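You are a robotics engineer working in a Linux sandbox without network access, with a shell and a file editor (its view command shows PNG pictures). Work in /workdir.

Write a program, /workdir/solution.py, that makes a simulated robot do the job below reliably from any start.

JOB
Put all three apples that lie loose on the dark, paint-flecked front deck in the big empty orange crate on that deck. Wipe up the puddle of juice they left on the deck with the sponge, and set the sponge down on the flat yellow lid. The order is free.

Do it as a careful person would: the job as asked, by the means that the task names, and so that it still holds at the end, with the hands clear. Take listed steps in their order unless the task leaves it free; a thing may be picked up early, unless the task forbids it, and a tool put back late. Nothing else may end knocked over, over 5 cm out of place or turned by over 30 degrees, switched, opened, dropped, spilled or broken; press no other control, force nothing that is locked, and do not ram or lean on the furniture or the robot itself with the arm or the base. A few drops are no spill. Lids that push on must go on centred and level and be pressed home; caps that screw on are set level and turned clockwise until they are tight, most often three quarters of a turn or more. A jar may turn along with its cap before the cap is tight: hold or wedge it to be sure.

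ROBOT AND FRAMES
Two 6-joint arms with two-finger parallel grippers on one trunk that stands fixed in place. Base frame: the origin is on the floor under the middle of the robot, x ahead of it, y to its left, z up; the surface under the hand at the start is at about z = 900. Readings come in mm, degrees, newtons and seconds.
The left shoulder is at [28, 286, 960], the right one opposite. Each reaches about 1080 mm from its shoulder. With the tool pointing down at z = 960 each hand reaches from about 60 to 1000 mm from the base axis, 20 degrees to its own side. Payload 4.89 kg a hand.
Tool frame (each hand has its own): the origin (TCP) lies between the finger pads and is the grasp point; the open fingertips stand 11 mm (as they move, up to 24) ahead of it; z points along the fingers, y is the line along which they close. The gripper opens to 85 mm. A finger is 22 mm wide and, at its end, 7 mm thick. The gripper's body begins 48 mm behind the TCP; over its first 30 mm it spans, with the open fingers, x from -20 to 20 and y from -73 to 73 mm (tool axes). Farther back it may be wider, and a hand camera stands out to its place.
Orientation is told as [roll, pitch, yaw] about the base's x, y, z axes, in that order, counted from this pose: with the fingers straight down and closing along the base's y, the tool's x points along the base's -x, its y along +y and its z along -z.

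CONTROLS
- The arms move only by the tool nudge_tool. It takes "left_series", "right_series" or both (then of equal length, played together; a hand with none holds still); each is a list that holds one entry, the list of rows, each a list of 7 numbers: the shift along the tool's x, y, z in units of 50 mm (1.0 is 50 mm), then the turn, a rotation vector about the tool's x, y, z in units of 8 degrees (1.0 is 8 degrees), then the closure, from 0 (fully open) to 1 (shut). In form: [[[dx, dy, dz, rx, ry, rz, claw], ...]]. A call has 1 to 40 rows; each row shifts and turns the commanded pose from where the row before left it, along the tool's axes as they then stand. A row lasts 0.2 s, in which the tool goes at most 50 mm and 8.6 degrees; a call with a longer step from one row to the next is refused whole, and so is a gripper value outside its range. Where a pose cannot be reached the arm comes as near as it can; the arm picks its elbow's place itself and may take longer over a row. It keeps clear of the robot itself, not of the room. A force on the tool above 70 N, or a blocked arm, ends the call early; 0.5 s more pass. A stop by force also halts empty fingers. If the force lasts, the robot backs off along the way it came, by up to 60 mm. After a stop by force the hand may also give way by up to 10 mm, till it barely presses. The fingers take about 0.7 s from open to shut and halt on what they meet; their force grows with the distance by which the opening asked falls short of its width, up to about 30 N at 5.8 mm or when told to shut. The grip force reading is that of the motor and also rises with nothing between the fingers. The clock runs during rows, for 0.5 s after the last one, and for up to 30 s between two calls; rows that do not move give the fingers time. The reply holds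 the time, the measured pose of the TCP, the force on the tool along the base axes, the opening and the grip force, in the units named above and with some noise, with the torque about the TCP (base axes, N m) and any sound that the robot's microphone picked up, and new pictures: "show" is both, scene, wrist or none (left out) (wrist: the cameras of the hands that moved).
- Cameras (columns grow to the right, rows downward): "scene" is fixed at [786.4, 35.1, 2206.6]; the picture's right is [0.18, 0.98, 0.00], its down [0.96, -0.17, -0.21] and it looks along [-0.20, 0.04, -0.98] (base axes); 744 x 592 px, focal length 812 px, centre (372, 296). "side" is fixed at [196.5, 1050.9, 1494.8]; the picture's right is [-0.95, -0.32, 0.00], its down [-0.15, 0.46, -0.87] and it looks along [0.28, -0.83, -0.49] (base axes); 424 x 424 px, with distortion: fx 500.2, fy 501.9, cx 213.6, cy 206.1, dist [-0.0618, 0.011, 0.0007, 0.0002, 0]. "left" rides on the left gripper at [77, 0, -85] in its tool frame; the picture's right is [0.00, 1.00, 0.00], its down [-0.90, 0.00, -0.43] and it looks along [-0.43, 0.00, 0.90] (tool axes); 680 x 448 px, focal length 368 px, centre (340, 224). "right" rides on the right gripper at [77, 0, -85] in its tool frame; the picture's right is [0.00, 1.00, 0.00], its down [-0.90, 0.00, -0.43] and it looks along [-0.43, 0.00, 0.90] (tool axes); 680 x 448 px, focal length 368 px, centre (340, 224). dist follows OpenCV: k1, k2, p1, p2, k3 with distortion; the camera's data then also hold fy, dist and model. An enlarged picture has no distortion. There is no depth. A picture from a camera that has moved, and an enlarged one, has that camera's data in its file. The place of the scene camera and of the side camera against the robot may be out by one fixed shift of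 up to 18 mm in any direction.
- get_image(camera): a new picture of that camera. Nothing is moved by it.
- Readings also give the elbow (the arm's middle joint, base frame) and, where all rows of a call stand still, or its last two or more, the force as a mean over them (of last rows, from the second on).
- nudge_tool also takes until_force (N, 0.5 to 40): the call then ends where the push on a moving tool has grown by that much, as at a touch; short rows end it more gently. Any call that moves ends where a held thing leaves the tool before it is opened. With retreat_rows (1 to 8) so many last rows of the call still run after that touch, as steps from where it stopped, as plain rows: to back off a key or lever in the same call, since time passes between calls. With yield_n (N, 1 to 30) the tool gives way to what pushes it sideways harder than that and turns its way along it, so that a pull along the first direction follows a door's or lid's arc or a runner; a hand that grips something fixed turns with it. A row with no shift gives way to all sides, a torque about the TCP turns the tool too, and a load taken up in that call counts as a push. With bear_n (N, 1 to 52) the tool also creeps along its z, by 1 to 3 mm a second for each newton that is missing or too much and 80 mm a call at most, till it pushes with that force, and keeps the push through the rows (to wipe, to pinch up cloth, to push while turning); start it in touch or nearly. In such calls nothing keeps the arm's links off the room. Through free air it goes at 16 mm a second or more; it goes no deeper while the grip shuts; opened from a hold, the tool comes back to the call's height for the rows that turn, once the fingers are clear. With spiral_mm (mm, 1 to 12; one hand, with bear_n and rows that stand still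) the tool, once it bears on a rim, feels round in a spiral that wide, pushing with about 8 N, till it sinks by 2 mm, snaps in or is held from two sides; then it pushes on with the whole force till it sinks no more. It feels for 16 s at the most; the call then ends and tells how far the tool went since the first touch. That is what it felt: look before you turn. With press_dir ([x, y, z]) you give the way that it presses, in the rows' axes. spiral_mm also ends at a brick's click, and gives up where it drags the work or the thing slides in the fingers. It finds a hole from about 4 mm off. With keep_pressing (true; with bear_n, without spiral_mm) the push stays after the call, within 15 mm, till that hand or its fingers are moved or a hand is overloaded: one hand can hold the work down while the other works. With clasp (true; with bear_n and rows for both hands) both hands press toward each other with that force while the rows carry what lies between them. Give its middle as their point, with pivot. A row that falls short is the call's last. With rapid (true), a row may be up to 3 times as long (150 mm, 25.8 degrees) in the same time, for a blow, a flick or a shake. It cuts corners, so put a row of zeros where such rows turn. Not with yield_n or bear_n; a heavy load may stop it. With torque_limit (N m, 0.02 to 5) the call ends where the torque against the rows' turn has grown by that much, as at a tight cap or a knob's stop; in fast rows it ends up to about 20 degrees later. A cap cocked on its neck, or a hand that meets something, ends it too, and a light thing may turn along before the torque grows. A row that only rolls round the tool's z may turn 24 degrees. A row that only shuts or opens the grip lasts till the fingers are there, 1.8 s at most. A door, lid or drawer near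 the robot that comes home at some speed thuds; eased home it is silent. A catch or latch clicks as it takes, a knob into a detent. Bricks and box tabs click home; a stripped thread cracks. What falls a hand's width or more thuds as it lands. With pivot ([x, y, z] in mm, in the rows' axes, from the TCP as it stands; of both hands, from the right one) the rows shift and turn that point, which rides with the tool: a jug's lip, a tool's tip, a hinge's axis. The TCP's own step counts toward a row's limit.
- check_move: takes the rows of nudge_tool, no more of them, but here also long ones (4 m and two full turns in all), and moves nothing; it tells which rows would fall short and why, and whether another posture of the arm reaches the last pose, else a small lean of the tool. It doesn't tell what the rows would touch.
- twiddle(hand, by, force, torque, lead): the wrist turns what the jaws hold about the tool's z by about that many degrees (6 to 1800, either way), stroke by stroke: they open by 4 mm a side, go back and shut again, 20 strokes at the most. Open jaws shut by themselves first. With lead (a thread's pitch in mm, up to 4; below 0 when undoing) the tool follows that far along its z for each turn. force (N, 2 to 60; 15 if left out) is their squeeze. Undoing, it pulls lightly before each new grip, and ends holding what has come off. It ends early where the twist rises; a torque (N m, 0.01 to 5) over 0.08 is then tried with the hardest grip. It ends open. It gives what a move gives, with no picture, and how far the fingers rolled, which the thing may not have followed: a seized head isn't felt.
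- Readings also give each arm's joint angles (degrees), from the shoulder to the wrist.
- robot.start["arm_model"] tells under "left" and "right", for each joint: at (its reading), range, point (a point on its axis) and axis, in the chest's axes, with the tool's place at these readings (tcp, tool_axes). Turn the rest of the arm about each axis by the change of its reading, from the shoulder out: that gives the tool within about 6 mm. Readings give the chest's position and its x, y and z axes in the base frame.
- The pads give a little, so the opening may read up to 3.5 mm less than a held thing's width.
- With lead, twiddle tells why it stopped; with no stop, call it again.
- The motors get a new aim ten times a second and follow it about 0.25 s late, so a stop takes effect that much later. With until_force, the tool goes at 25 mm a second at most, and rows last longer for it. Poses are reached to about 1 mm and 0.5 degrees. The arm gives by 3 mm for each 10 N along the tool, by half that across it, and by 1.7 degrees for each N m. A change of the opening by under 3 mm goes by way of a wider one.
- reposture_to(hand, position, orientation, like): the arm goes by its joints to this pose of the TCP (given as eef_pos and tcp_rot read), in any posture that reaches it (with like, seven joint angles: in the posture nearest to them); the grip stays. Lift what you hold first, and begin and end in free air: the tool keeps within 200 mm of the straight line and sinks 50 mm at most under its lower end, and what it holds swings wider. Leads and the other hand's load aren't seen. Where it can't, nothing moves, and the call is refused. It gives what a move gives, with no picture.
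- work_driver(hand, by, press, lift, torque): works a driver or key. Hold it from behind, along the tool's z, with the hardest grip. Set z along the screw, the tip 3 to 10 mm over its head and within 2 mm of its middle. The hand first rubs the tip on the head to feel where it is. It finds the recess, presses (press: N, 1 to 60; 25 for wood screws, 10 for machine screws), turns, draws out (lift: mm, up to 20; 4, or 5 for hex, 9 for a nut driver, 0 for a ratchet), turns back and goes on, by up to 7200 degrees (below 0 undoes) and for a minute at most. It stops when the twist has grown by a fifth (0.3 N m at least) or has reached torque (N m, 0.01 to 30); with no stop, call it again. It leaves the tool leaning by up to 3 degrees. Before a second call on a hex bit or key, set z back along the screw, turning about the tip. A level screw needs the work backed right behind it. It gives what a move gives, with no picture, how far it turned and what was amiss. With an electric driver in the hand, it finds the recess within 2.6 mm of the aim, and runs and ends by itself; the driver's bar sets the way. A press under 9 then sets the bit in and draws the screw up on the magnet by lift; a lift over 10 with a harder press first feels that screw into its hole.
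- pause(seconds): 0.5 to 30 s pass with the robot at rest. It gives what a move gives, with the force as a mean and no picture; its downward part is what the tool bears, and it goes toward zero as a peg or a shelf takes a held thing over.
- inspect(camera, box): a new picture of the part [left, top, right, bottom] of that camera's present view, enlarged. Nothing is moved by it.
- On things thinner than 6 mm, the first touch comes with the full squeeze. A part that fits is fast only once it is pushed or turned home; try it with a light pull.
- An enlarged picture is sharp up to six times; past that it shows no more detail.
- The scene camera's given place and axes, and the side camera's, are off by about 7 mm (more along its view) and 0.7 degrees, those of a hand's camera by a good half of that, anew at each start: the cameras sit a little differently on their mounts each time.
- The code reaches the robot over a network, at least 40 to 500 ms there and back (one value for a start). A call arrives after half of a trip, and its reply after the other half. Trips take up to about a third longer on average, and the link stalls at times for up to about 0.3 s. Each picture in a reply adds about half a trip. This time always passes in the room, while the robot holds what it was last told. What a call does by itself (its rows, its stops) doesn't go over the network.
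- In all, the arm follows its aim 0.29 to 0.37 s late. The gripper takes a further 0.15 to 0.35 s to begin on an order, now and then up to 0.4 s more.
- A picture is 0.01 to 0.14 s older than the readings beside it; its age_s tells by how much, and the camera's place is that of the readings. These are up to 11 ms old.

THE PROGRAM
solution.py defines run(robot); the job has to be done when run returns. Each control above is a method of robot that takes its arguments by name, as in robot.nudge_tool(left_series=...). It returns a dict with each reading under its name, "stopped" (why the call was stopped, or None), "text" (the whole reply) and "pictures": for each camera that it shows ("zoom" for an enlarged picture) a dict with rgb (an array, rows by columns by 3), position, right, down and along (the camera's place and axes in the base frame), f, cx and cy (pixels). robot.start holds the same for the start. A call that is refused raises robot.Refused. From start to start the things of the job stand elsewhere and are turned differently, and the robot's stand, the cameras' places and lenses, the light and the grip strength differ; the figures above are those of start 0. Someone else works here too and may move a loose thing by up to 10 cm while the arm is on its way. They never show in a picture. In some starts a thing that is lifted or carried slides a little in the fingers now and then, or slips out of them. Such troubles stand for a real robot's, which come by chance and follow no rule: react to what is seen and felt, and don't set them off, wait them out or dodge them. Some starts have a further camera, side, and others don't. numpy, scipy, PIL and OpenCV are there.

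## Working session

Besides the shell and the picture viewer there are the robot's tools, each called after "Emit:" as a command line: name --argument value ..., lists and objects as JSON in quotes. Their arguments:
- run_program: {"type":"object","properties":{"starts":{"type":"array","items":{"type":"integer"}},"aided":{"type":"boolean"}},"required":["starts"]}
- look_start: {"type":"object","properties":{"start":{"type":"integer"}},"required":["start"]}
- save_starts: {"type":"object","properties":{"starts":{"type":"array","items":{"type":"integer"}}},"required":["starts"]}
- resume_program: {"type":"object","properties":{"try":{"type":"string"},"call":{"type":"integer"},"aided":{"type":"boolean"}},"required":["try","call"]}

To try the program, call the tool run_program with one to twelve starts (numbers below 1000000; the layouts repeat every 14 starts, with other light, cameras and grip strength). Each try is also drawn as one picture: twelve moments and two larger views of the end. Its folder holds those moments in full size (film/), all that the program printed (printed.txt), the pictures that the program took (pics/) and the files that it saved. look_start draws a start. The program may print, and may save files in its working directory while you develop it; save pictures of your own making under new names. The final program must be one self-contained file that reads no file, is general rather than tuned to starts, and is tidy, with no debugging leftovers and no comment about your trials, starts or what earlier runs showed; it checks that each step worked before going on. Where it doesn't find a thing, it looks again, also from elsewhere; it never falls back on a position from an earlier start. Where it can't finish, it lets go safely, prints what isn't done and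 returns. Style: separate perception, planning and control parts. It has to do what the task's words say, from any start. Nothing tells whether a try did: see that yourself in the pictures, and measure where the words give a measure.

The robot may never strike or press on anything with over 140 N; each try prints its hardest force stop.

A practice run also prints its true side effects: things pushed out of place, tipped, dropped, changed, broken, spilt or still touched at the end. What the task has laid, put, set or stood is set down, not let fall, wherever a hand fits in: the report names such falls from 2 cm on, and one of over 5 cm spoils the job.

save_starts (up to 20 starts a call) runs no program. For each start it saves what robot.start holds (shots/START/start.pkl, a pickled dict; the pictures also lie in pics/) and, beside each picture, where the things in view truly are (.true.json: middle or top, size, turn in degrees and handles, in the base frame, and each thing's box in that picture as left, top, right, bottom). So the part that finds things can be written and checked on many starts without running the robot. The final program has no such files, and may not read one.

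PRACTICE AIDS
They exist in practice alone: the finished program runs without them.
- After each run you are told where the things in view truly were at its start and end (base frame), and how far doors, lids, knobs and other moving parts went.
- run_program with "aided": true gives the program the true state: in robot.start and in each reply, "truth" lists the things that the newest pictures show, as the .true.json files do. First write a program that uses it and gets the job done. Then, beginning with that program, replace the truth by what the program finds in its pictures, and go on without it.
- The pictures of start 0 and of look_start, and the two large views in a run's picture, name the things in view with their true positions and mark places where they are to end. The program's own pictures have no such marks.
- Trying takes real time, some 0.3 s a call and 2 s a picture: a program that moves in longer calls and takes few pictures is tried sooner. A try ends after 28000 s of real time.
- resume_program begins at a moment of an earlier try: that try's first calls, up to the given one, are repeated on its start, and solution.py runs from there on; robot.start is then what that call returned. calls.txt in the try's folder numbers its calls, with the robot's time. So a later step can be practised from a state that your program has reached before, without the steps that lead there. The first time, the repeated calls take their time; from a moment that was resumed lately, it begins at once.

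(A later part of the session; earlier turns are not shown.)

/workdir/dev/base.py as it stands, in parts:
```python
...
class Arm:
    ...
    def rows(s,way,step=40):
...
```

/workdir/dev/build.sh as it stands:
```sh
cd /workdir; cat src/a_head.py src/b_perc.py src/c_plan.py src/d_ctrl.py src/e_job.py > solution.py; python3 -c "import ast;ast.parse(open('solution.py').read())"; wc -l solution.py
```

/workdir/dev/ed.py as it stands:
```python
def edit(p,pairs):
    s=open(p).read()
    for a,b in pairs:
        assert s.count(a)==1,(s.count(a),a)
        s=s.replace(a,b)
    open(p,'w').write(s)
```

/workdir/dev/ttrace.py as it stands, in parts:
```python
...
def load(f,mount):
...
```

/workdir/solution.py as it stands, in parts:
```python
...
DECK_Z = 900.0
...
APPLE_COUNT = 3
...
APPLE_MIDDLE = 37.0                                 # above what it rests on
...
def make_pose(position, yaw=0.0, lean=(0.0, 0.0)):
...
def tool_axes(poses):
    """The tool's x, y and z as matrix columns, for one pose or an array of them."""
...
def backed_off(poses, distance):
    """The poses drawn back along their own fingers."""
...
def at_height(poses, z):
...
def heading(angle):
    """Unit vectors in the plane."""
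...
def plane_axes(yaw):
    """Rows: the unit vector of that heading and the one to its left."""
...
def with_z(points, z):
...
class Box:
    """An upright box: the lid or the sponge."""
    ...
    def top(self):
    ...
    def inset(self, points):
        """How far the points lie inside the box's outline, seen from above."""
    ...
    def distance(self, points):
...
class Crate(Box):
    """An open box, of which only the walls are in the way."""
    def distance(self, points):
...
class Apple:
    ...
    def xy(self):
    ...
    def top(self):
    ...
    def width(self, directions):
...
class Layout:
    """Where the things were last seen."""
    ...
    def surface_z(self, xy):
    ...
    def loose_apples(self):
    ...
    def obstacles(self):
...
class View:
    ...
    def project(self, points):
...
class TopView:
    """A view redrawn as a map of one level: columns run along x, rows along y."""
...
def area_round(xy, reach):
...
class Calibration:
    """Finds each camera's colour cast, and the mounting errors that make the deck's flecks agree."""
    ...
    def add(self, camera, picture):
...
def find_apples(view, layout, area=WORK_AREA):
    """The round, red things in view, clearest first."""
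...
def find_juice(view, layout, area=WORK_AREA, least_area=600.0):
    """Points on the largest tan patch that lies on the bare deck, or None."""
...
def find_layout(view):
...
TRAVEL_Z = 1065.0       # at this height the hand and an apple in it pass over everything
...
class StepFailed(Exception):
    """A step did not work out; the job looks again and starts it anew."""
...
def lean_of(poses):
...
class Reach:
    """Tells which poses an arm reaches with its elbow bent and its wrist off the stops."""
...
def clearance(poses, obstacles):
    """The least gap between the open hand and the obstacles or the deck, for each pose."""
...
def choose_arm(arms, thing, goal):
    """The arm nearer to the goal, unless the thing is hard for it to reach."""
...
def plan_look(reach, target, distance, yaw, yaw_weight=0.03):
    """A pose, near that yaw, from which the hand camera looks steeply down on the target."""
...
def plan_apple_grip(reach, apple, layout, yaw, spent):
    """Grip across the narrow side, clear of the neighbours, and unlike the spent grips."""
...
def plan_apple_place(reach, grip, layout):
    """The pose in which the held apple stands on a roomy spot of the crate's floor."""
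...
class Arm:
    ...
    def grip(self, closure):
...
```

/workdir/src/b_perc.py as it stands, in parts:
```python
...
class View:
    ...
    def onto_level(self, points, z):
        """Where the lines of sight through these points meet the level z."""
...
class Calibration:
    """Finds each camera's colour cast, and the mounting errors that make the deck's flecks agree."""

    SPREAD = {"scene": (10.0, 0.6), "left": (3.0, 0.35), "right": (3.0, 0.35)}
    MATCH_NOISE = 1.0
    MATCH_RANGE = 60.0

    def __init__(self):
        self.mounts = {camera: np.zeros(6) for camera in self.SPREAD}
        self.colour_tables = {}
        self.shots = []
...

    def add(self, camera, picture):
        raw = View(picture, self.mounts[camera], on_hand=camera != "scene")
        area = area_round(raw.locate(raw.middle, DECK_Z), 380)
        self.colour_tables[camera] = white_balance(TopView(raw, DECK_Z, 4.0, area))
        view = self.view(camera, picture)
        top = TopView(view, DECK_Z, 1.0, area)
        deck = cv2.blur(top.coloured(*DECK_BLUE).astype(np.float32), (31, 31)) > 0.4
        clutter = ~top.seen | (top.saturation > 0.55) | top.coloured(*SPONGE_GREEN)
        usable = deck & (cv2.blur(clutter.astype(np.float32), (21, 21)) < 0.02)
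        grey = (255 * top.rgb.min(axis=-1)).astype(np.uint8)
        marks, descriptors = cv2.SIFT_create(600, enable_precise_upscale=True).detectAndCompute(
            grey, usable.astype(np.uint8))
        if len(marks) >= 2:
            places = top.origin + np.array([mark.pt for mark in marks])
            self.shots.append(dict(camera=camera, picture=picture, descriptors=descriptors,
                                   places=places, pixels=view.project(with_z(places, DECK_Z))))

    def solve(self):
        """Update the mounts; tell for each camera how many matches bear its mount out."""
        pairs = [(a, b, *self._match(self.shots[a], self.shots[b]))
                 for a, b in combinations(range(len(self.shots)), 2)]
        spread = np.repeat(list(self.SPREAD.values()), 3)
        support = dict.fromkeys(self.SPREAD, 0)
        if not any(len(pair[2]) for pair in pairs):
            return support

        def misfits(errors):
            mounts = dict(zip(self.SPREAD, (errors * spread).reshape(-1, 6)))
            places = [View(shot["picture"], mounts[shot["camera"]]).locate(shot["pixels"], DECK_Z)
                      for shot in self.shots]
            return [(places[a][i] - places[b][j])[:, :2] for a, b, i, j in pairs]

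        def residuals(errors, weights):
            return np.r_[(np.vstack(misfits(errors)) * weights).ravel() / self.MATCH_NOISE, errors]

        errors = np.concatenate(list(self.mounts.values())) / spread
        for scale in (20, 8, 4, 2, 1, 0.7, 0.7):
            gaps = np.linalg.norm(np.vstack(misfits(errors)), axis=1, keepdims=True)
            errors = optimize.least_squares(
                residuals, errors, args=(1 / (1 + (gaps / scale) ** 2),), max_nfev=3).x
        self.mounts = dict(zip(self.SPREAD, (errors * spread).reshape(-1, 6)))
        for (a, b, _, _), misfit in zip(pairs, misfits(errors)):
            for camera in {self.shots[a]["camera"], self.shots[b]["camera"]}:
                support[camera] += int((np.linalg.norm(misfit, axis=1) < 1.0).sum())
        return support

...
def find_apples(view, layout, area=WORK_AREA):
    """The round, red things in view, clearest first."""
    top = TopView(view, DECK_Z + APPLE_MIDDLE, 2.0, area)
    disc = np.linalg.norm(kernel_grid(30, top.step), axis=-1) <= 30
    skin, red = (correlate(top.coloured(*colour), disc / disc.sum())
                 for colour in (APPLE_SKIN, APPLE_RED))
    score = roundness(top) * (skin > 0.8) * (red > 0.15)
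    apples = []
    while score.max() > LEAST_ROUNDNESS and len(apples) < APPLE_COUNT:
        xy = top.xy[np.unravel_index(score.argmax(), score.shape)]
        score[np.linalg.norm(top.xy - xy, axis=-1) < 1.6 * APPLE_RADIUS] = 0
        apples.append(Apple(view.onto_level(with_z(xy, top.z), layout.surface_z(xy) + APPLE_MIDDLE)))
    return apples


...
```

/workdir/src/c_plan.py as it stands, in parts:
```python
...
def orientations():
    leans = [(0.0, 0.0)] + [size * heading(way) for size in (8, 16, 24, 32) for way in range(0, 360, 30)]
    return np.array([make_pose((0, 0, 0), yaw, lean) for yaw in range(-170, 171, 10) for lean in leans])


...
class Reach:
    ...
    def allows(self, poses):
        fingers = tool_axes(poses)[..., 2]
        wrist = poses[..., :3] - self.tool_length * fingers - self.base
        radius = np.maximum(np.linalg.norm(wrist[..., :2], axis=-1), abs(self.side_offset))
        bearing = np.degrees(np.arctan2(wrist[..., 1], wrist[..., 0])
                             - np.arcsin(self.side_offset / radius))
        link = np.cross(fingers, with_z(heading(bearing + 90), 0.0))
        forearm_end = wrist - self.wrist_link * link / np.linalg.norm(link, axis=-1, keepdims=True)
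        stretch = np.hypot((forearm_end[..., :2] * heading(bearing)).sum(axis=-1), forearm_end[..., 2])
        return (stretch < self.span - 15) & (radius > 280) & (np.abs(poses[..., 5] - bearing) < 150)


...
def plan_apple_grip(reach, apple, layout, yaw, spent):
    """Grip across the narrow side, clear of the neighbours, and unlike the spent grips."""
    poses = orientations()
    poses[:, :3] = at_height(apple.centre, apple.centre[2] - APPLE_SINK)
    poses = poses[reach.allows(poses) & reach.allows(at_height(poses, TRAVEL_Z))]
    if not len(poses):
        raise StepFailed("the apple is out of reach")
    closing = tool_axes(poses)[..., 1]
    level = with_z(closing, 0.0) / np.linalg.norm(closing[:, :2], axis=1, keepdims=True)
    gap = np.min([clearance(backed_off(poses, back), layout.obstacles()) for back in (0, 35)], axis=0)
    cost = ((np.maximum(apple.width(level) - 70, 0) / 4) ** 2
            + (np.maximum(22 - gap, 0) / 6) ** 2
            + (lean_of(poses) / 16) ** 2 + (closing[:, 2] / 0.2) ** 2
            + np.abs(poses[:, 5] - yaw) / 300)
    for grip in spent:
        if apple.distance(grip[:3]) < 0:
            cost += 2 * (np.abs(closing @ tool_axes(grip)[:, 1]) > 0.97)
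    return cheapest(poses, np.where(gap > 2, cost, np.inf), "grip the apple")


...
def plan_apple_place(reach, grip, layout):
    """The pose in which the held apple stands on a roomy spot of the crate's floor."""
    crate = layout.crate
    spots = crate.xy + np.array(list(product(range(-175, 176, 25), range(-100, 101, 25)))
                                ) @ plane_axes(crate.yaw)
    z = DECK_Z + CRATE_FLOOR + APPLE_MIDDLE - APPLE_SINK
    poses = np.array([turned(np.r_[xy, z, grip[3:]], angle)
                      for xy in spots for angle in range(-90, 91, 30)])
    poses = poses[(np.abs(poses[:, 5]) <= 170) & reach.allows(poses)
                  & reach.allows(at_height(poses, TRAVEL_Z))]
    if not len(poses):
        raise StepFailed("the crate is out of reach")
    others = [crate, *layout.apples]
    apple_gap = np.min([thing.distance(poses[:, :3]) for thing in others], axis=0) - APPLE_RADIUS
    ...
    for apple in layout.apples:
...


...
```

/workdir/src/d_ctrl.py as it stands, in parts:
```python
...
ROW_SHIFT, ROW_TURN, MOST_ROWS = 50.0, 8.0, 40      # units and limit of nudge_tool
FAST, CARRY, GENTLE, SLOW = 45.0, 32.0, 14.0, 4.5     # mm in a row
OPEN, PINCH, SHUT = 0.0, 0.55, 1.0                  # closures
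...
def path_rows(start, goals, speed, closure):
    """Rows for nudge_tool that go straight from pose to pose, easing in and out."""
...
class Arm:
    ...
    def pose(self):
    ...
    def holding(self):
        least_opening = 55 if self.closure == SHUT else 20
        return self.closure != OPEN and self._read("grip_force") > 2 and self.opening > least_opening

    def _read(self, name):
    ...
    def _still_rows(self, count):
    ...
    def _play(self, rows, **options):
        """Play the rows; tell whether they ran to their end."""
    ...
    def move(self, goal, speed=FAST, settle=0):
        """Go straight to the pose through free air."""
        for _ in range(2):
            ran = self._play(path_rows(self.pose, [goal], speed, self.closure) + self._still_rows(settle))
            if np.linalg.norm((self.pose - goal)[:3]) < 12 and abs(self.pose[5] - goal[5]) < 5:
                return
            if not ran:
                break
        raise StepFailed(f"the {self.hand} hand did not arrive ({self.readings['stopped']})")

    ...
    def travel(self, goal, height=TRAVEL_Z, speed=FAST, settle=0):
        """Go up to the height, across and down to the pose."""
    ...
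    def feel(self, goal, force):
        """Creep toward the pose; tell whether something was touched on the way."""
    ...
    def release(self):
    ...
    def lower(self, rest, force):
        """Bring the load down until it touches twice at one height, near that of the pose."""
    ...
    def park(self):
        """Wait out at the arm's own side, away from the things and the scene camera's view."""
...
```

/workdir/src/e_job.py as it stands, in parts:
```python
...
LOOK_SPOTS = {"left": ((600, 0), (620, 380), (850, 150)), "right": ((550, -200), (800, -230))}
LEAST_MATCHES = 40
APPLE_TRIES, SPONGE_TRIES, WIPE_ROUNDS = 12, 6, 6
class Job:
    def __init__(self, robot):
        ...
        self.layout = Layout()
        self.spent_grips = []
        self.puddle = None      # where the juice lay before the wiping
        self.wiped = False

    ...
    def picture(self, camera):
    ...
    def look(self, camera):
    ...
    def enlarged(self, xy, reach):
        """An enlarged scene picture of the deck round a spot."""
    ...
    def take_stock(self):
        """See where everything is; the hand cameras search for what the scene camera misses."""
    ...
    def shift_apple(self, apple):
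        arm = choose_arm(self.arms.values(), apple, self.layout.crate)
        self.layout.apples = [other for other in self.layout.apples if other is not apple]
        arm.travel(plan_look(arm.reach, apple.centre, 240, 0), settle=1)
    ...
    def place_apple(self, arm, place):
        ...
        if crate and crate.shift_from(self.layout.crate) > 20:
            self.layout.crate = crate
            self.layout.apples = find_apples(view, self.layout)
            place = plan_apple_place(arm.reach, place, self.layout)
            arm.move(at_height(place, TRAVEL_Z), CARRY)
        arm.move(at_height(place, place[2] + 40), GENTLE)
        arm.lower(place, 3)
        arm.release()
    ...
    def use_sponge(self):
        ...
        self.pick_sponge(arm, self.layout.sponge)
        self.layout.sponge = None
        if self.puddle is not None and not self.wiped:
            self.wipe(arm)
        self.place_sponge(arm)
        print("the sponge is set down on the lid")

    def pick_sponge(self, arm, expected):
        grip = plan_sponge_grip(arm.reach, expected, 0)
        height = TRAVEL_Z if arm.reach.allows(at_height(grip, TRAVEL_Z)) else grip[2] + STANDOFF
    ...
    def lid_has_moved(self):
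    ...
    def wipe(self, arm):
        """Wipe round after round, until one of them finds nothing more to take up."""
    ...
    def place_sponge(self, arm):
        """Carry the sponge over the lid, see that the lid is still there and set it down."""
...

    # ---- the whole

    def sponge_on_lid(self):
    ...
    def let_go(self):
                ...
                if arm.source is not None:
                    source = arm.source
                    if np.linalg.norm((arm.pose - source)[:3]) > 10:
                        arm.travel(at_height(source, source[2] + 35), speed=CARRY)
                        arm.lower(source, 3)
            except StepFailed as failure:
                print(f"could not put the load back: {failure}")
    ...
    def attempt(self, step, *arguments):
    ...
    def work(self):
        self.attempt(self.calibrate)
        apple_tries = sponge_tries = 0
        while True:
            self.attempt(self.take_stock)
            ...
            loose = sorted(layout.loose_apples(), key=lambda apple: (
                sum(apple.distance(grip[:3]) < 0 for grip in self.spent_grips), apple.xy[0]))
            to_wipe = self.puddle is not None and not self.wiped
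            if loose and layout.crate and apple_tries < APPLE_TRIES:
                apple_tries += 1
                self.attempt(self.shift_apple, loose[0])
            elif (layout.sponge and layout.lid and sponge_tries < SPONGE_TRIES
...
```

View /tmp/t.png

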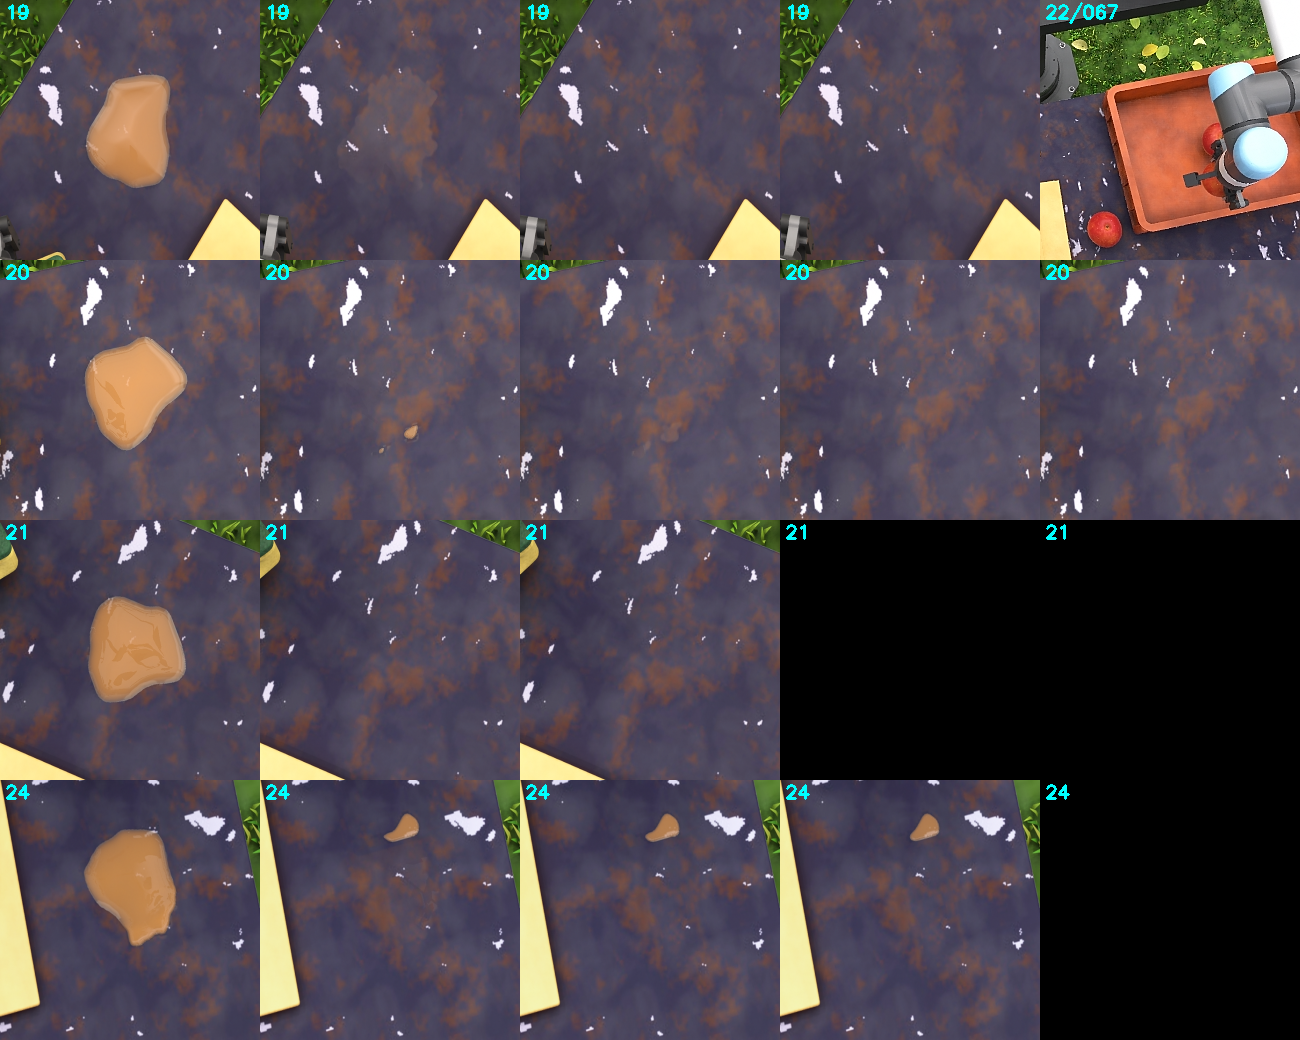

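```bash
cd /workdir && python3 - <<'E'
import sys; sys.path.insert(0,'dev')
from ed import edit
edit('src/e_job.py',[
('''            self.layout.crate = crate
            self.layout.apples = find_apples(view, self.layout)
            place = plan_apple_place(arm.reach, place, self.layout)
            arm.move(at_height(place, TRAVEL_Z), CARRY)
        arm.move(at_height(place, place[2] + 40), GENTLE)
''','''            shift = with_z(crate.xy - self.layout.crate.xy, 0.0)
            self.layout.crate = crate
            # The hand may hide apples, whether they have moved along with the crate or not.
            self.layout.apples += [Apple(apple.centre + shift) for apple in self.layout.apples]
            self.layout.apples += find_apples(view, self.layout)
            place = plan_apple_place(arm.reach, place, self.layout)
            arm.move(at_height(place, TRAVEL_Z), CARRY)
'''),
('''        self.place_sponge(arm)
        print("the sponge is set down on the lid")
''','''        self.place_sponge(arm)
        print("the sponge is set down on the lid")
        if self.wiped:
            self.check_deck(arm)
'''),
('''        self.layout.sponge = None
''','''        self.layout.sponge = None
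'''),
('''    # ---- the whole
''','''    def check_deck(self, arm):
        """Look at the wiped place with the hand camera too; what it finds is still to wipe."""
        middle = self.puddle.mean(axis=0)
        arm.travel(plan_look(arm.reach, with_z(middle, DECK_Z), 380, arm.pose[5]), settle=1)
        view = self.look(arm.hand)
        juice = find_juice(view, self.layout, area_round(middle, 110), least_area=40)
        if juice is not None:
            print("the hand camera still sees juice")
            self.puddle, self.wiped = juice, False

    # ---- the whole
'''),
('''                    source = arm.source
                    if np.linalg.norm((arm.pose - source)[:3]) > 10:
                        arm.travel(at_height(source, source[2] + 35), speed=CARRY)
                        arm.lower(source, 3)
''','''                    if np.linalg.norm((arm.pose - arm.source)[:3]) > 10:
                        arm.travel(at_height(arm.source, TRAVEL_Z), speed=CARRY)
                        arm.lower(arm.source, 3)
'''),
])
edit('src/d_ctrl.py',[
('''            if np.linalg.norm((self.pose - goal)[:3]) < 12 and abs(self.pose[5] - goal[5]) < 5:
                return
            if not ran:
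                break
''','''            if np.linalg.norm(self._read("wrist_force")) > 15:
                raise StepFailed(f"the {self.hand} hand met something")
            if np.linalg.norm((self.pose - goal)[:3]) < 12 and abs(self.pose[5] - goal[5]) < 5:
                return
            if not ran:
                break
''')])
E
sh dev/build.sh; cat > dev/tfp.py <<'E'
# false juice in hand pictures: run the finder on hand pictures with the true puddle masked
import sys,json,glob,re,cv2,numpy as np
sys.path.insert(0,'/workdir')
import solution as S
from multiprocessing import Pool
def pic(f):
    p=json.load(open(f[:-4]+'.json')); p={k:np.array(v) if isinstance(v,list) else v for k,v in p.items()}; p['rgb']=np.ascontiguousarray(cv2.imread(f)[...,::-1]); return p
def one(d):
    C=S.Calibration(); m=[l for l in open(d+'/log.txt') if 'mounts' in l][-1]; C.mounts={k:np.array(v) for k,v in eval(m[m.rindex('{'):]).items()}
    z=sorted(glob.glob(d+'/pics/*_zoom.png'))[0]; C.add('scene',pic(z))
    L=S.find_layout(C.view('scene',pic(sorted(glob.glob(d+'/pics/*_scene.png'))[1]))); out=[]
    for hand in ('left','right'):
        F=sorted(glob.glob(d+f'/pics/*_{hand}.png')); C.add(hand,pic(F[3]))
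        for f in F[1:4]:
            v=C.view(hand,pic(f)); mid=L.juice.mean(0); top=S.TopView(v,900,2.,S.area_round(mid,110))
            J=S.find_juice(v,L,S.area_round(mid,110),40)
            px=v.project(S.with_z(mid+(L.juice-mid)*1.25,900)); cv2.fillConvexPoly(v.rgb,cv2.convexHull(px.astype(np.int32)),(66,58,76))
            K=S.find_juice(v,L,S.area_round(mid,110),40)
            out.append(f"{0 if J is None else len(J)*4}"+('' if K is None else f'(FP {len(K)*4} {(K.mean(0)-mid).round()})'))
    return d[5:],*out
if __name__=='__main__':
    for r in Pool(2).map(one,sorted(glob.glob('runs/00[89]_*')+glob.glob('runs/012_*'))): print(*r)
E
OMP_NUM_THREADS=1 python3 dev/tfp.py
```

```text
1118 solution.py
008_start10 4180 5772 0 5532 5728 5748
008_start11 4028 5756 0 5376 5700 5740
008_start12 4300 5780 0 5524 5676 5740
008_start13 5708 5664 1292 2900 5760 5748
008_start14 4812 4384 0 4884 5788 5824
008_start2 5860 5716 1084 2700 5800 5832
008_start3 5816 4736 480 1420 5736 5740
008_start4 184 5680 0 5676 5672 5696
008_start5 5640 5644 0 5584 5668 5576
008_start6 752 6056 0 6064 6032 6080
008_start7 4040 5920 0 5800 5840 5840
008_start9 1332 5048 0 6084 6072 6064
009_start101 5800 4932 396 1260 5520 5664
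009_start1021 5816 5772 1372 3112 5844 5860
009_start1186 4276 5696 0 5752 5748 5780
009_start1299 4400 5740 0 5492 5704 5748
009_start215 5924 5908 0 5916 5864 5880
009_start342 720 5988 0 6052 6028 6040
009_start478 5884 5864 1964 3436 5772 5848
009_start563 5852 4188 280 1076 5668 5744
009_start690 720 5720 0 5832 5840 5832
009_start777 3928 5788 0 5776 5848 5896
009_start834 5720 5668 1260 3144 5764 5688
009_start955 5812 4196 208 1276 5604 5668
012_start15 5000 5732 0 5788 5688 5796
012_start16 5884 5828 1212 3240 5832 5836
012_start17 5804 4660 376 1304 5712 5744
012_start18 760 5616 0 5788 5728 5772
012_start19 5888 5852 0 5860 5780 5840
012_start20 456 6020 0 6100 6048 6028
012_start21 4148 5736 0 5872 5840 5776
012_start22 5664 5656 1196 2460 5736 5748
012_start23 1192 4252 0 6096 6100 6080
012_start24 3816 5584 0 5536 5700 5760
012_start25 4252 5744 0 5652 5792 5848
012_start26 3860 5768 0 5740 5776 5740
```

```bash
cd /workdir && python3 - <<'E'
import sys; sys.path.insert(0,'dev')
from ed import edit
edit('src/e_job.py',[
('''        self.spent_grips = []
''','''        self.tried_apples = []
        self.spent_grips = []
'''),
('''        arm = choose_arm(self.arms.values(), apple, self.layout.crate)
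''','''        self.tried_apples.append(apple)
        arm = choose_arm(self.arms.values(), apple, self.layout.crate)
'''),
('''        apple_tries = sponge_tries = 0
''','''        sponge_tries = 0
'''),
('''                sum(apple.distance(grip[:3]) < 0 for grip in self.spent_grips), apple.xy[0]))
''','''                sum(apple.distance(tried.centre) < 0 for tried in self.tried_apples), apple.xy[0]))
'''),
('''            if loose and layout.crate and apple_tries < APPLE_TRIES:
                apple_tries += 1
''','''            if loose and layout.crate and len(self.tried_apples) < APPLE_TRIES:
'''),
])
E
sh dev/build.sh; cat > dev/tmc.py <<'E'
import sys,json,pickle,copy,os,numpy as np
os.environ['OMP_NUM_THREADS']='1'
sys.path.insert(0,'/workdir')
import solution as S
from types import SimpleNamespace as NS
from multiprocessing import Pool
np.set_printoptions(precision=0,suppress=True,linewidth=170)
def world(n):
    st=pickle.load(open(f'shots/{n}/start.pkl','rb')); T=json.load(open(f'shots/{n}/pics/000_scene.true.json'))['things']; L=S.Layout()
    for t in T:
        c=np.array(t['centre'])
        if t['name']=='apple': L.apples.append(S.Apple(S.with_z(c,937),S.with_z(c,937)+S.with_z((S.heading(np.arange(0,360,3.))*np.array(t['size'][:2])/2)@S.plane_axes(t['yaw']),0)))
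        elif t['name']=='crate': L.crate=S.Crate(c[:2],t['yaw'],S.CRATE_SIZE,900.)
        elif t['name']=='crate lid': L.lid=S.Box(c[:2],t['yaw'],S.LID_SIZE,900.)
        else:
            q=np.array(t['corners'])[:,:2]; e=max(q[1]-q[0]+q[2]-q[3],q[2]-q[1]+q[3]-q[0],key=np.linalg.norm); L.sponge=S.Box(c[:2],np.degrees(np.arctan2(e[1],e[0])),S.SPONGE_SIZE,900.)
    arms=[NS(hand=h,reach=S.Reach(st['arm_model'][h],st['chest position'])) for h in('left','right')]
    return L,arms
def one(seed):
    rng=np.random.default_rng(seed); L,arms=world(seed%14); front=min(a.xy[0] for a in L.apples)-15
    k=rng.integers(3); a=L.apples[k]
    while True:
        d=S.with_z(rng.uniform(30,130)*S.heading(rng.uniform(0,360)),0); c=a.centre+d
        if c[0]>front and L.crate.inset(c)<-30 and all(np.linalg.norm(o.xy-c[:2])>79 for o in L.apples if o is not a) and L.sponge.inset(c)<-40 and not -28<L.lid.inset(c)<5: break
    d[2]=L.surface_z(c[:2])-900; a.centre=a.centre+d; a.outline=a.outline+d
    tried=[];out=[]
    while L.loose_apples() and len(tried)<7:
        a=sorted(L.loose_apples(),key=lambda a:(sum(t is a for t in tried),a.xy[0]))[0]; tried.append(a)
        M=S.replace(L,apples=[o for o in L.apples if o is not a]); arm=S.choose_arm(arms,a,L.crate)
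        try:
            lk=S.plan_look(arm.reach,a.centre,240,0); g=S.plan_apple_grip(arm.reach,a,M,lk[5],[]); p=S.plan_apple_place(arm.reach,g,M)
            gap=min(S.clearance(S.backed_off(g,b)[None],M.obstacles())[0] for b in(0,15,35,50,70)); cl=S.tool_axes(g)[:,1]
            L.apples=M.apples+[S.Apple(p[:3])]; out.append((arm.hand[0],round(gap),round(S.lean_of(g)),round(a.width(S.with_z(cl,0)/np.linalg.norm(cl[:2])))))
        except S.StepFailed as e: out.append((arm.hand[0],str(e),a.xy.round().tolist(),round(-L.crate.inset(a.xy))))
    return seed,len(L.loose_apples()),out
if __name__=='__main__':
    R=Pool(2).map(one,range(int(sys.argv[1]))); print('failed',sum(r[1]>0 for r in R),'of',len(R))
    for r in R:
        if r[1] or any(isinstance(o[1],str) or o[1]<5 or o[0]=='r' for o in r[2]): print(r[0],r[1],r[2][:4])
E
time python3 dev/tmc.py 280
```

```text
1119 solution.py
failed 0 of 280
4 0 [('l', 21, 0, 78), ('l', 26, 0, 76), ('r', 22, 16, 77)]
23 0 [('l', 3, 24, 79), ('l', 19, 8, 77), ('l', 15, 8, 77)]
133 0 [('l', 27, 0, 78), ('l', 'there is no pose to grip the apple', [692.0, 46.0], 31), ('l', 17, 8, 81), ('l', 16, 8, 76)]
197 0 [('l', 27, 0, 78), ('l', 27, 0, 76), ('r', 15, 8, 77)]
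225 0 [('l', 27, 0, 78), ('l', 27, 0, 76), ('r', 18, 32, 78)]
243 0 [('l', 27, 0, 78), ('l', 27, 0, 76), ('r', 25, 8, 77)]
257 0 [('l', 27, 0, 78), ('l', 27, 0, 76), ('r', 23, 32, 78)]
real	5m55.087s
user	10m4.847s
sys	1m17.553s
```

```bash
cd /workdir && python3 -m pyflakes solution.py 2>&1 | head; awk 'length>100{print FILENAME": "FNR": "length}' solution.py; cat src/e_job.py
```

```text
python3.13: No module named pyflakes
solution.py: 286: 101
solution.py: 433: 101
solution.py: 548: 105
solution.py: 549: 104
solution.py: 583: 103
solution.py: 622: 102
solution.py: 755: 101
solution.py: 778: 106
solution.py: 878: 107
solution.py: 917: 101
solution.py: 953: 102
solution.py: 1109: 103
# ============================================================================= job

# Spots of the work area that each hand's camera looks at, to calibrate and to search
LOOK_SPOTS = {"left": ((600, 0), (620, 380), (850, 150)), "right": ((550, -200), (800, -230))}
LEAST_MATCHES = 40
APPLE_TRIES, SPONGE_TRIES, WIPE_ROUNDS = 12, 6, 6


class Job:
    def __init__(self, robot):
        self.robot = robot
        self.arms = {hand: Arm(robot, hand) for hand in ("left", "right")}
        self.calibration = Calibration()
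        self.layout = Layout()
        self.tried_apples = []
        self.spent_grips = []
        self.puddle = None      # where the juice lay before the wiping
        self.wiped = False

    # ---- looking

    def picture(self, camera):
        return self.robot.get_image(camera=camera)["pictures"][camera]

    def look(self, camera):
        return self.calibration.view(camera, self.picture(camera))

    def enlarged(self, xy, reach):
        """An enlarged scene picture of the deck round a spot."""
        view = self.calibration.view("scene", self.robot.start["pictures"]["scene"])
        pixels = view.project(with_z(xy + reach * heading(np.arange(0, 360, 30)), DECK_Z))
        box = np.clip([pixels.min(axis=0), pixels.max(axis=0)], 0, view.rgb.shape[1::-1])
        return self.robot.inspect(camera="scene", box=box.astype(int).ravel().tolist())["pictures"]["zoom"]

    def calibrate(self):
        """Show each hand camera the deck from three sides, then fit all the mounts."""
        self.arms["right"].park()
        for hand, arm in self.arms.items():
            self.calibration.add(hand, self.robot.start["pictures"][hand])
            for spot in LOOK_SPOTS[hand]:
                for yaw, distance in ((-70, 300), (0, 380), (70, 300)):
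                    pose = plan_look(arm.reach, with_z(spot, DECK_Z), distance, yaw, yaw_weight=1)
                    arm.travel(pose, settle=1)
                    self.calibration.add(hand, self.picture(hand))
                if self.calibration.solve()[hand] >= LEAST_MATCHES:
                    break
            arm.park()
        self.calibration.add("scene", self.enlarged(np.array(LOOK_SPOTS["left"][0]), 380))
        print("cameras calibrated, matches:", self.calibration.solve())

    def take_stock(self):
        """See where everything is; the hand cameras search for what the scene camera misses."""
        for arm in self.arms.values():
            self.attempt(arm.park)
        self.layout = find_layout(self.look("scene"))
        for arm in self.arms.values():
            self.attempt(self.search, arm)
            self.attempt(arm.park)
        if self.puddle is None:
            self.puddle = self.layout.juice

    def search(self, arm):
        for spot in LOOK_SPOTS[arm.hand]:
            if self.unseen():
                print(f"looking for {', '.join(self.unseen())} with the {arm.hand} hand")
                arm.travel(plan_look(arm.reach, with_z(spot, DECK_Z), 460, 0), settle=1)
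                complete_layout(self.layout, self.look(arm.hand))

    def unseen(self):
        layout = self.layout
        missing = {"the crate": layout.crate is None, "the lid": layout.lid is None,
                   "the sponge": layout.sponge is None, "an apple": len(layout.apples) < APPLE_COUNT,
                   "the juice": layout.juice is None and self.puddle is None}
        return [name for name, is_missing in missing.items() if is_missing]

    def measure_apple(self, arm, expected, tolerance):
        apple = trace_apple(self.look(arm.hand), expected, tolerance)
        if apple is None:
            raise StepFailed("the apple is no longer where it was seen")
        return apple

    # ---- apples

    def shift_apple(self, apple):
        self.tried_apples.append(apple)
        arm = choose_arm(self.arms.values(), apple, self.layout.crate)
        self.layout.apples = [other for other in self.layout.apples if other is not apple]
        arm.travel(plan_look(arm.reach, apple.centre, 240, 0), settle=1)
        apple = self.measure_apple(arm, apple.centre, 25)
        grip = plan_apple_grip(arm.reach, apple, self.layout, arm.pose[5], self.spent_grips)
        place = plan_apple_place(arm.reach, grip, self.layout)
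        self.pick_apple(arm, apple, grip)
        self.place_apple(arm, place)
        print("an apple is set down in the crate")

    def pick_apple(self, arm, apple, grip):
        """Centre the fingers on the apple by sight, slip them over it and lift it."""
        arm.travel(backed_off(grip, STANDOFF), settle=1)
        closing = tool_axes(grip)[:, 1]
        for _ in range(3):
            aim = self.measure_apple(arm, apple.centre, 12).grip_point(closing)
            grip = grip + make_pose(closing * ((aim - grip[:3]) @ closing))
            if abs((arm.pose - grip)[:3] @ closing) < 3:
                break
            arm.move(backed_off(grip, STANDOFF), GENTLE, settle=1)
        self.spent_grips.append(grip)
        for remaining in (44, 22, 0):
            if arm.feel(backed_off(grip, remaining), 6) and np.linalg.norm((arm.pose - grip)[:3]) > 8:
                raise StepFailed("the fingers met something on the way down")
        arm.grip(SHUT)
        if arm.opening < 1.7 * APPLE_RADIUS:
            raise StepFailed("the apple is caught by its edge only")
        arm.rise(TRAVEL_Z, CARRY)

    def place_apple(self, arm, place):
        """Carry the apple over its spot, see that the crate is still there and set it down."""
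        arm.move(at_height(place, TRAVEL_Z), CARRY)
        view = self.look("scene")
        crate = find_crate(view)
        if crate and crate.shift_from(self.layout.crate) > 20:
            shift = with_z(crate.xy - self.layout.crate.xy, 0.0)
            self.layout.crate = crate
            # The hand may hide apples, whether they have moved along with the crate or not.
            self.layout.apples += [Apple(apple.centre + shift) for apple in self.layout.apples]
            self.layout.apples += find_apples(view, self.layout)
            place = plan_apple_place(arm.reach, place, self.layout)
            arm.move(at_height(place, TRAVEL_Z), CARRY)
        arm.lower(place, 3)
        arm.release()
        arm.rise(TRAVEL_Z, CARRY)

    # ---- sponge

    def use_sponge(self):
        arm = choose_arm(self.arms.values(), self.layout.sponge, self.layout.lid)
        self.pick_sponge(arm, self.layout.sponge)
        self.layout.sponge = None
        if self.puddle is not None and not self.wiped:
            self.wipe(arm)
        self.place_sponge(arm)
        print("the sponge is set down on the lid")
        if self.wiped:
            self.check_deck(arm)

    def pick_sponge(self, arm, expected):
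        grip = plan_sponge_grip(arm.reach, expected, 0)
        height = TRAVEL_Z if arm.reach.allows(at_height(grip, TRAVEL_Z)) else grip[2] + STANDOFF
        arm.travel(backed_off(grip, STANDOFF), height, settle=1)
        sponge = find_sponge(self.look(arm.hand), self.layout, area_round(grip, 110))
        if sponge is None or sponge.shift_from(expected) > 25:
            raise StepFailed("the sponge is no longer where it was seen")
        grip = plan_sponge_grip(arm.reach, sponge, grip[5])
        arm.move(backed_off(grip, 30), GENTLE)
        if arm.feel(grip, 4) and arm.pose[2] > grip[2] + 4:
            raise StepFailed("the fingers met something on the way down")
        arm.grip(PINCH)

    def carry_sponge(self, arm, goal):
        """Take the sponge to above the pose, no higher than the way there asks."""
        height = carry_height(arm.pose, goal, self.layout.obstacles(), SPONGE_HANG)
        arm.travel(at_height(goal, height), height, CARRY)

    def lid_has_moved(self):
        lid = find_lid(self.look("scene"), self.layout)
        moved = lid is not None and lid.shift_from(self.layout.lid) > 15
        if moved:
            self.layout.lid = lid
        return moved

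    def view_puddle(self, arm):
        """Hold the sponge aside; return a close view of the puddle and the juice that it shows."""
        middle = self.puddle.mean(axis=0)
        self.carry_sponge(arm, make_pose((middle[0], middle[1] + 175 * arm.side, 0), arm.pose[5]))
        self.lid_has_moved()
        view = self.calibration.view("scene", self.enlarged(middle, 110))
        return view, find_juice(view, self.layout, area_round(middle, 100), least_area=40)

    def wipe(self, arm):
        """Wipe round after round, until one of them finds nothing more to take up."""
        view, juice = self.view_puddle(arm)
        for _ in range(WIPE_ROUNDS):
            if juice is not None:
                self.puddle = np.vstack([self.puddle, juice])
            stops = plan_wipe(arm.reach, self.puddle, self.layout.obstacles(), arm.pose[5])
            self.carry_sponge(arm, stops[0])
            arm.lower(stops[0], 3)
            arm.rub(stops)
            before = view
            view, juice = self.view_puddle(arm)
            removed = juice_removed(before, view, self.puddle)
            print(f"a round of wiping took juice off {removed} mm2")
            if juice is None and removed < 60:
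                self.wiped = True
                return

    def place_sponge(self, arm):
        """Carry the sponge over the lid, see that the lid is still there and set it down."""
        for _ in range(3):
            place = plan_sponge_place(arm.reach, self.layout.lid, arm.pose[5])
            self.carry_sponge(arm, place)
            if not self.lid_has_moved():
                break
        arm.lower(place, 2)
        arm.release()
        arm.rise(arm.pose[2] + 60, GENTLE)

    def check_deck(self, arm):
        """Look at the wiped place with the hand camera too; what it finds is still to wipe."""
        middle = self.puddle.mean(axis=0)
        arm.travel(plan_look(arm.reach, with_z(middle, DECK_Z), 380, arm.pose[5]), settle=1)
        view = self.look(arm.hand)
        juice = find_juice(view, self.layout, area_round(middle, 110), least_area=40)
        if juice is not None:
            print("the hand camera still sees juice")
            self.puddle, self.wiped = juice, False

    # ---- the whole

    def sponge_on_lid(self):
        lid, sponge = self.layout.lid, self.layout.sponge
        return lid is not None and sponge is not None and lid.inset(sponge.corners()).min() > 0

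    def let_go(self):
        """Put a load back where it came from, open the hands and lift them."""
        for arm in self.arms.values():
            try:
                if arm.source is not None:
                    if np.linalg.norm((arm.pose - arm.source)[:3]) > 10:
                        arm.travel(at_height(arm.source, TRAVEL_Z), speed=CARRY)
                        arm.lower(arm.source, 3)
            except StepFailed as failure:
                print(f"could not put the load back: {failure}")
            arm.release()
            if lean_of(arm.pose) > 4 and arm.pose[2] < TRAVEL_Z - STANDOFF:
                arm.feel(backed_off(arm.pose, 45), 20)

    def attempt(self, step, *arguments):
        try:
            step(*arguments)
        except (StepFailed, self.robot.Refused) as failure:
            print(f"{step.__name__} broke off: {failure}")
            self.let_go()

    def work(self):
        self.attempt(self.calibrate)
        sponge_tries = 0
        while True:
            self.attempt(self.take_stock)
            layout = self.layout
            loose = sorted(layout.loose_apples(), key=lambda apple: (
                sum(apple.distance(tried.centre) < 0 for tried in self.tried_apples), apple.xy[0]))
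            to_wipe = self.puddle is not None and not self.wiped
            if loose and layout.crate and len(self.tried_apples) < APPLE_TRIES:
                self.attempt(self.shift_apple, loose[0])
            elif (layout.sponge and layout.lid and sponge_tries < SPONGE_TRIES
                  and (to_wipe or not self.sponge_on_lid())):
                sponge_tries += 1
                self.attempt(self.use_sponge)
            else:
                return

    def left_undone(self):
        stowed = len(self.layout.apples) - len(self.layout.loose_apples())
        checks = {f"{stowed} of the {APPLE_COUNT} apples are seen in the crate": stowed >= APPLE_COUNT,
                  "the juice is not wiped up": self.wiped,
                  "the sponge is not seen on the lid": self.sponge_on_lid()}
        return [lack for lack, done in checks.items() if not done]


def run(robot):
    job = Job(robot)
    job.work()
    undone = job.left_undone()
    print("not done: " + "; ".join(undone) if undone else "the job is done")
```

```bash
cd /workdir && python3 - <<'E'
import sys; sys.path.insert(0,'dev')
from ed import edit
edit('src/b_perc.py',[
('''    """Finds each camera's colour cast, and the mounting errors that make the deck's flecks agree."""
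''','''    """Finds the cameras' colour casts, and the mounts that make the deck's flecks agree."""
'''),
('''        apples.append(Apple(view.onto_level(with_z(xy, top.z), layout.surface_z(xy) + APPLE_MIDDLE)))
''','''        z = layout.surface_z(xy) + APPLE_MIDDLE
        apples.append(Apple(view.onto_level(with_z(xy, top.z), z)))
'''),
('''                 for a, b in combinations(range(len(self.shots)), 2)]
''','''                 for a, b in combinations(range(len(self.shots)), 2)
                 if not self.shots[a]["camera"] == self.shots[b]["camera"] == "scene"]
'''),
('''    def add(self, camera, picture):
''','''    def add(self, camera, picture):
        """Take the camera's colour cast and the deck's flecks from a picture."""
'''),
])
edit('src/c_plan.py',[
('''    leans = [(0.0, 0.0)] + [size * heading(way) for size in (8, 16, 24, 32) for way in range(0, 360, 30)]
    return np.array([make_pose((0, 0, 0), yaw, lean) for yaw in range(-170, 171, 10) for lean in leans])
''','''    """The yaws and leans that the planners choose from, as poses at the origin."""
    leans = [size * heading(way) for size in (8, 16, 24, 32) for way in range(0, 360, 30)]
    return np.array([make_pose((0, 0, 0), yaw, lean)
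                     for yaw in range(-170, 171, 10) for lean in [(0.0, 0.0), *leans]])
'''),
('''        stretch = np.hypot((forearm_end[..., :2] * heading(bearing)).sum(axis=-1), forearm_end[..., 2])
''','''        outward = (forearm_end[..., :2] * heading(bearing)).sum(axis=-1)
        stretch = np.hypot(outward, forearm_end[..., 2])
'''),
('''    gap = np.min([clearance(backed_off(poses, back), layout.obstacles()) for back in (0, 35)], axis=0)
''','''    gap = np.minimum(*(clearance(backed_off(poses, back), layout.obstacles()) for back in (0, 35)))
'''),
('''    spots = crate.xy + np.array(list(product(range(-175, 176, 25), range(-100, 101, 25)))
                                ) @ plane_axes(crate.yaw)
''','''    grid = np.array(list(product(range(-175, 176, 25), range(-100, 101, 25))))
    spots = crate.xy + grid @ plane_axes(crate.yaw)
'''),
])
edit('src/d_ctrl.py',[
('''        least_opening = 55 if self.closure == SHUT else 20
        return self.closure != OPEN and self._read("grip_force") > 2 and self.opening > least_opening
''','''        apart = self.opening > (55 if self.closure == SHUT else 20)
        return self.closure != OPEN and self._read("grip_force") > 2 and apart
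'''),
('''            ran = self._play(path_rows(self.pose, [goal], speed, self.closure) + self._still_rows(settle))
''','''            rows = path_rows(self.pose, [goal], speed, self.closure)
            ran = self._play(rows + self._still_rows(settle))
'''),
('''        """Go straight to the pose through free air."""''','''        """Go straight to the pose through free air, then stand still for so many rows."""'''),
('''FAST, CARRY, GENTLE, SLOW = 45.0, 32.0, 14.0, 4.5     # mm in a row''','''FAST, CARRY, GENTLE, SLOW = 45.0, 32.0, 14.0, 4.5   # mm in a row'''),
])
edit('src/e_job.py',[
('''        self.tried_apples = []
        self.spent_grips = []
        self.puddle = None      # where the juice lay before the wiping
''','''        self.tried_apples = []  # one entry for each time that a hand went for an apple
        self.spent_grips = []
        self.puddle = None      # points of the deck on which juice was seen
'''),
('''        return self.robot.inspect(camera="scene", box=box.astype(int).ravel().tolist())["pictures"]["zoom"]
''','''        reply = self.robot.inspect(camera="scene", box=box.astype(int).ravel().tolist())
        return reply["pictures"]["zoom"]
'''),
('''        """Show each hand camera the deck from three sides, then fit all the mounts."""
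        self.arms["right"].park()
        for hand, arm in self.arms.items():
            self.calibration.add(hand, self.robot.start["pictures"][hand])
            for spot in LOOK_SPOTS[hand]:
                for yaw, distance in ((-70, 300), (0, 380), (70, 300)):
                    pose = plan_look(arm.reach, with_z(spot, DECK_Z), distance, yaw, yaw_weight=1)
                    arm.travel(pose, settle=1)
                    self.calibration.add(hand, self.picture(hand))
                if self.calibration.solve()[hand] >= LEAST_MATCHES:
                    break
            arm.park()
        self.calibration.add("scene", self.enlarged(np.array(LOOK_SPOTS["left"][0]), 380))
        print("cameras calibrated, matches:", self.calibration.solve())
''','''        """Let the cameras look at the deck until enough flecks bear out each one's mount."""
        self.arms["right"].park()
        for arm in self.arms.values():
            self.attempt(self.calibrate_hand, arm)
            arm.park()
        for spot, reach in product(LOOK_SPOTS["left"], (380, 200)):
            self.calibration.add("scene", self.enlarged(np.array(spot), reach))
            if self.calibration.solve()["scene"] >= LEAST_MATCHES:
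                return
        raise StepFailed("the scene camera shows too few flecks")

    def calibrate_hand(self, arm):
        """Show the hand camera a part of the deck from three sides."""
        self.calibration.add(arm.hand, self.robot.start["pictures"][arm.hand])
        for spot in LOOK_SPOTS[arm.hand]:
            for yaw, distance in ((-70, 300), (0, 380), (70, 300)):
                pose = plan_look(arm.reach, with_z(spot, DECK_Z), distance, yaw, yaw_weight=1)
                arm.travel(pose, settle=1)
                self.calibration.add(arm.hand, self.picture(arm.hand))
            if self.calibration.solve()[arm.hand] >= LEAST_MATCHES:
                return
        raise StepFailed(f"the {arm.hand} camera shows too few flecks")
'''),
('''                   "the sponge": layout.sponge is None, "an apple": len(layout.apples) < APPLE_COUNT,
''','''                   "the sponge": layout.sponge is None,
                   "an apple": len(layout.apples) < APPLE_COUNT,
'''),
('''            if arm.feel(backed_off(grip, remaining), 6) and np.linalg.norm((arm.pose - grip)[:3]) > 8:
''','''            touched = arm.feel(backed_off(grip, remaining), 6)
            if touched and np.linalg.norm((arm.pose - grip)[:3]) > 8:
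'''),
('''    def lid_has_moved(self):
''','''    def follow_lid(self):
        """Bring the lid's place up to date; tell whether it was moved."""
'''),
('''        self.lid_has_moved()
        view =''','''        self.follow_lid()
        view ='''),
('if not self.lid_has_moved():','if not self.follow_lid():'),
('''            try:
                if arm.source is not None:
                    if np.linalg.norm((arm.pose - arm.source)[:3]) > 10:
                        arm.travel(at_height(arm.source, TRAVEL_Z), speed=CARRY)
                        arm.lower(arm.source, 3)
            except StepFailed as failure:
                print(f"could not put the load back: {failure}")
            arm.release()
''','''            if arm.source is not None and np.linalg.norm((arm.pose - arm.source)[:3]) > 10:
                try:
                    arm.travel(at_height(arm.source, TRAVEL_Z), speed=CARRY)
                    arm.lower(arm.source, 3)
                except StepFailed as failure:
                    print(f"could not put the load back: {failure}")
            arm.release()
'''),
('''        """Put a load back where it came from, open the hands and lift them."""''','''        """Put a load back where it came from, open the hands and draw back one that leans."""'''),
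('''    def attempt(self, step, *arguments):
''','''    def attempt(self, step, *arguments):
        """Run a step; if it fails, say so and let go safely."""
'''),
('''    def work(self):
''','''    def work(self):
        """Look, do the next thing that is still to do, and look again."""
'''),
('''            self.attempt(self.take_stock)
''','''            self.take_stock()
'''),
('''        checks = {f"{stowed} of the {APPLE_COUNT} apples are seen in the crate": stowed >= APPLE_COUNT,
''','''        checks = {f"only {stowed} apples are seen in the crate": stowed >= APPLE_COUNT,
'''),
('''    def shift_apple(self, apple):
''','''    def shift_apple(self, apple):
        """Measure the apple from above, then take it to the crate."""
'''),
('''    def use_sponge(self):
''','''    def use_sponge(self):
        """Take the sponge, wipe if that is still to do, and leave it on the lid."""
'''),
('''    def pick_sponge(self, arm, expected):
''','''    def pick_sponge(self, arm, expected):
        """Measure the sponge with the hand camera and pinch it."""
'''),
])
E
sh dev/build.sh; awk 'length>100{print FILENAME": "FNR": "length}' solution.py; python3 - <<'E'
import ast,re
s=open('/workdir/solution.py').read(); t=ast.parse(s)
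names=[n.name for n in ast.walk(t) if isinstance(n,(ast.FunctionDef,ast.ClassDef))]+[x.id for n in t.body if isinstance(n,ast.Assign) for y in n.targets for x in ast.walk(y) if isinstance(x,ast.Name)]+[a.asname or a.name for n in t.body if isinstance(n,(ast.Import,ast.ImportFrom)) for a in n.names]
print('used once:',[n for n in names if len(re.findall(r'\b'+n+r'\b',s))<2])
E
python3 -c "import solution"
```

```text
1142 solution.py
used once: []
```

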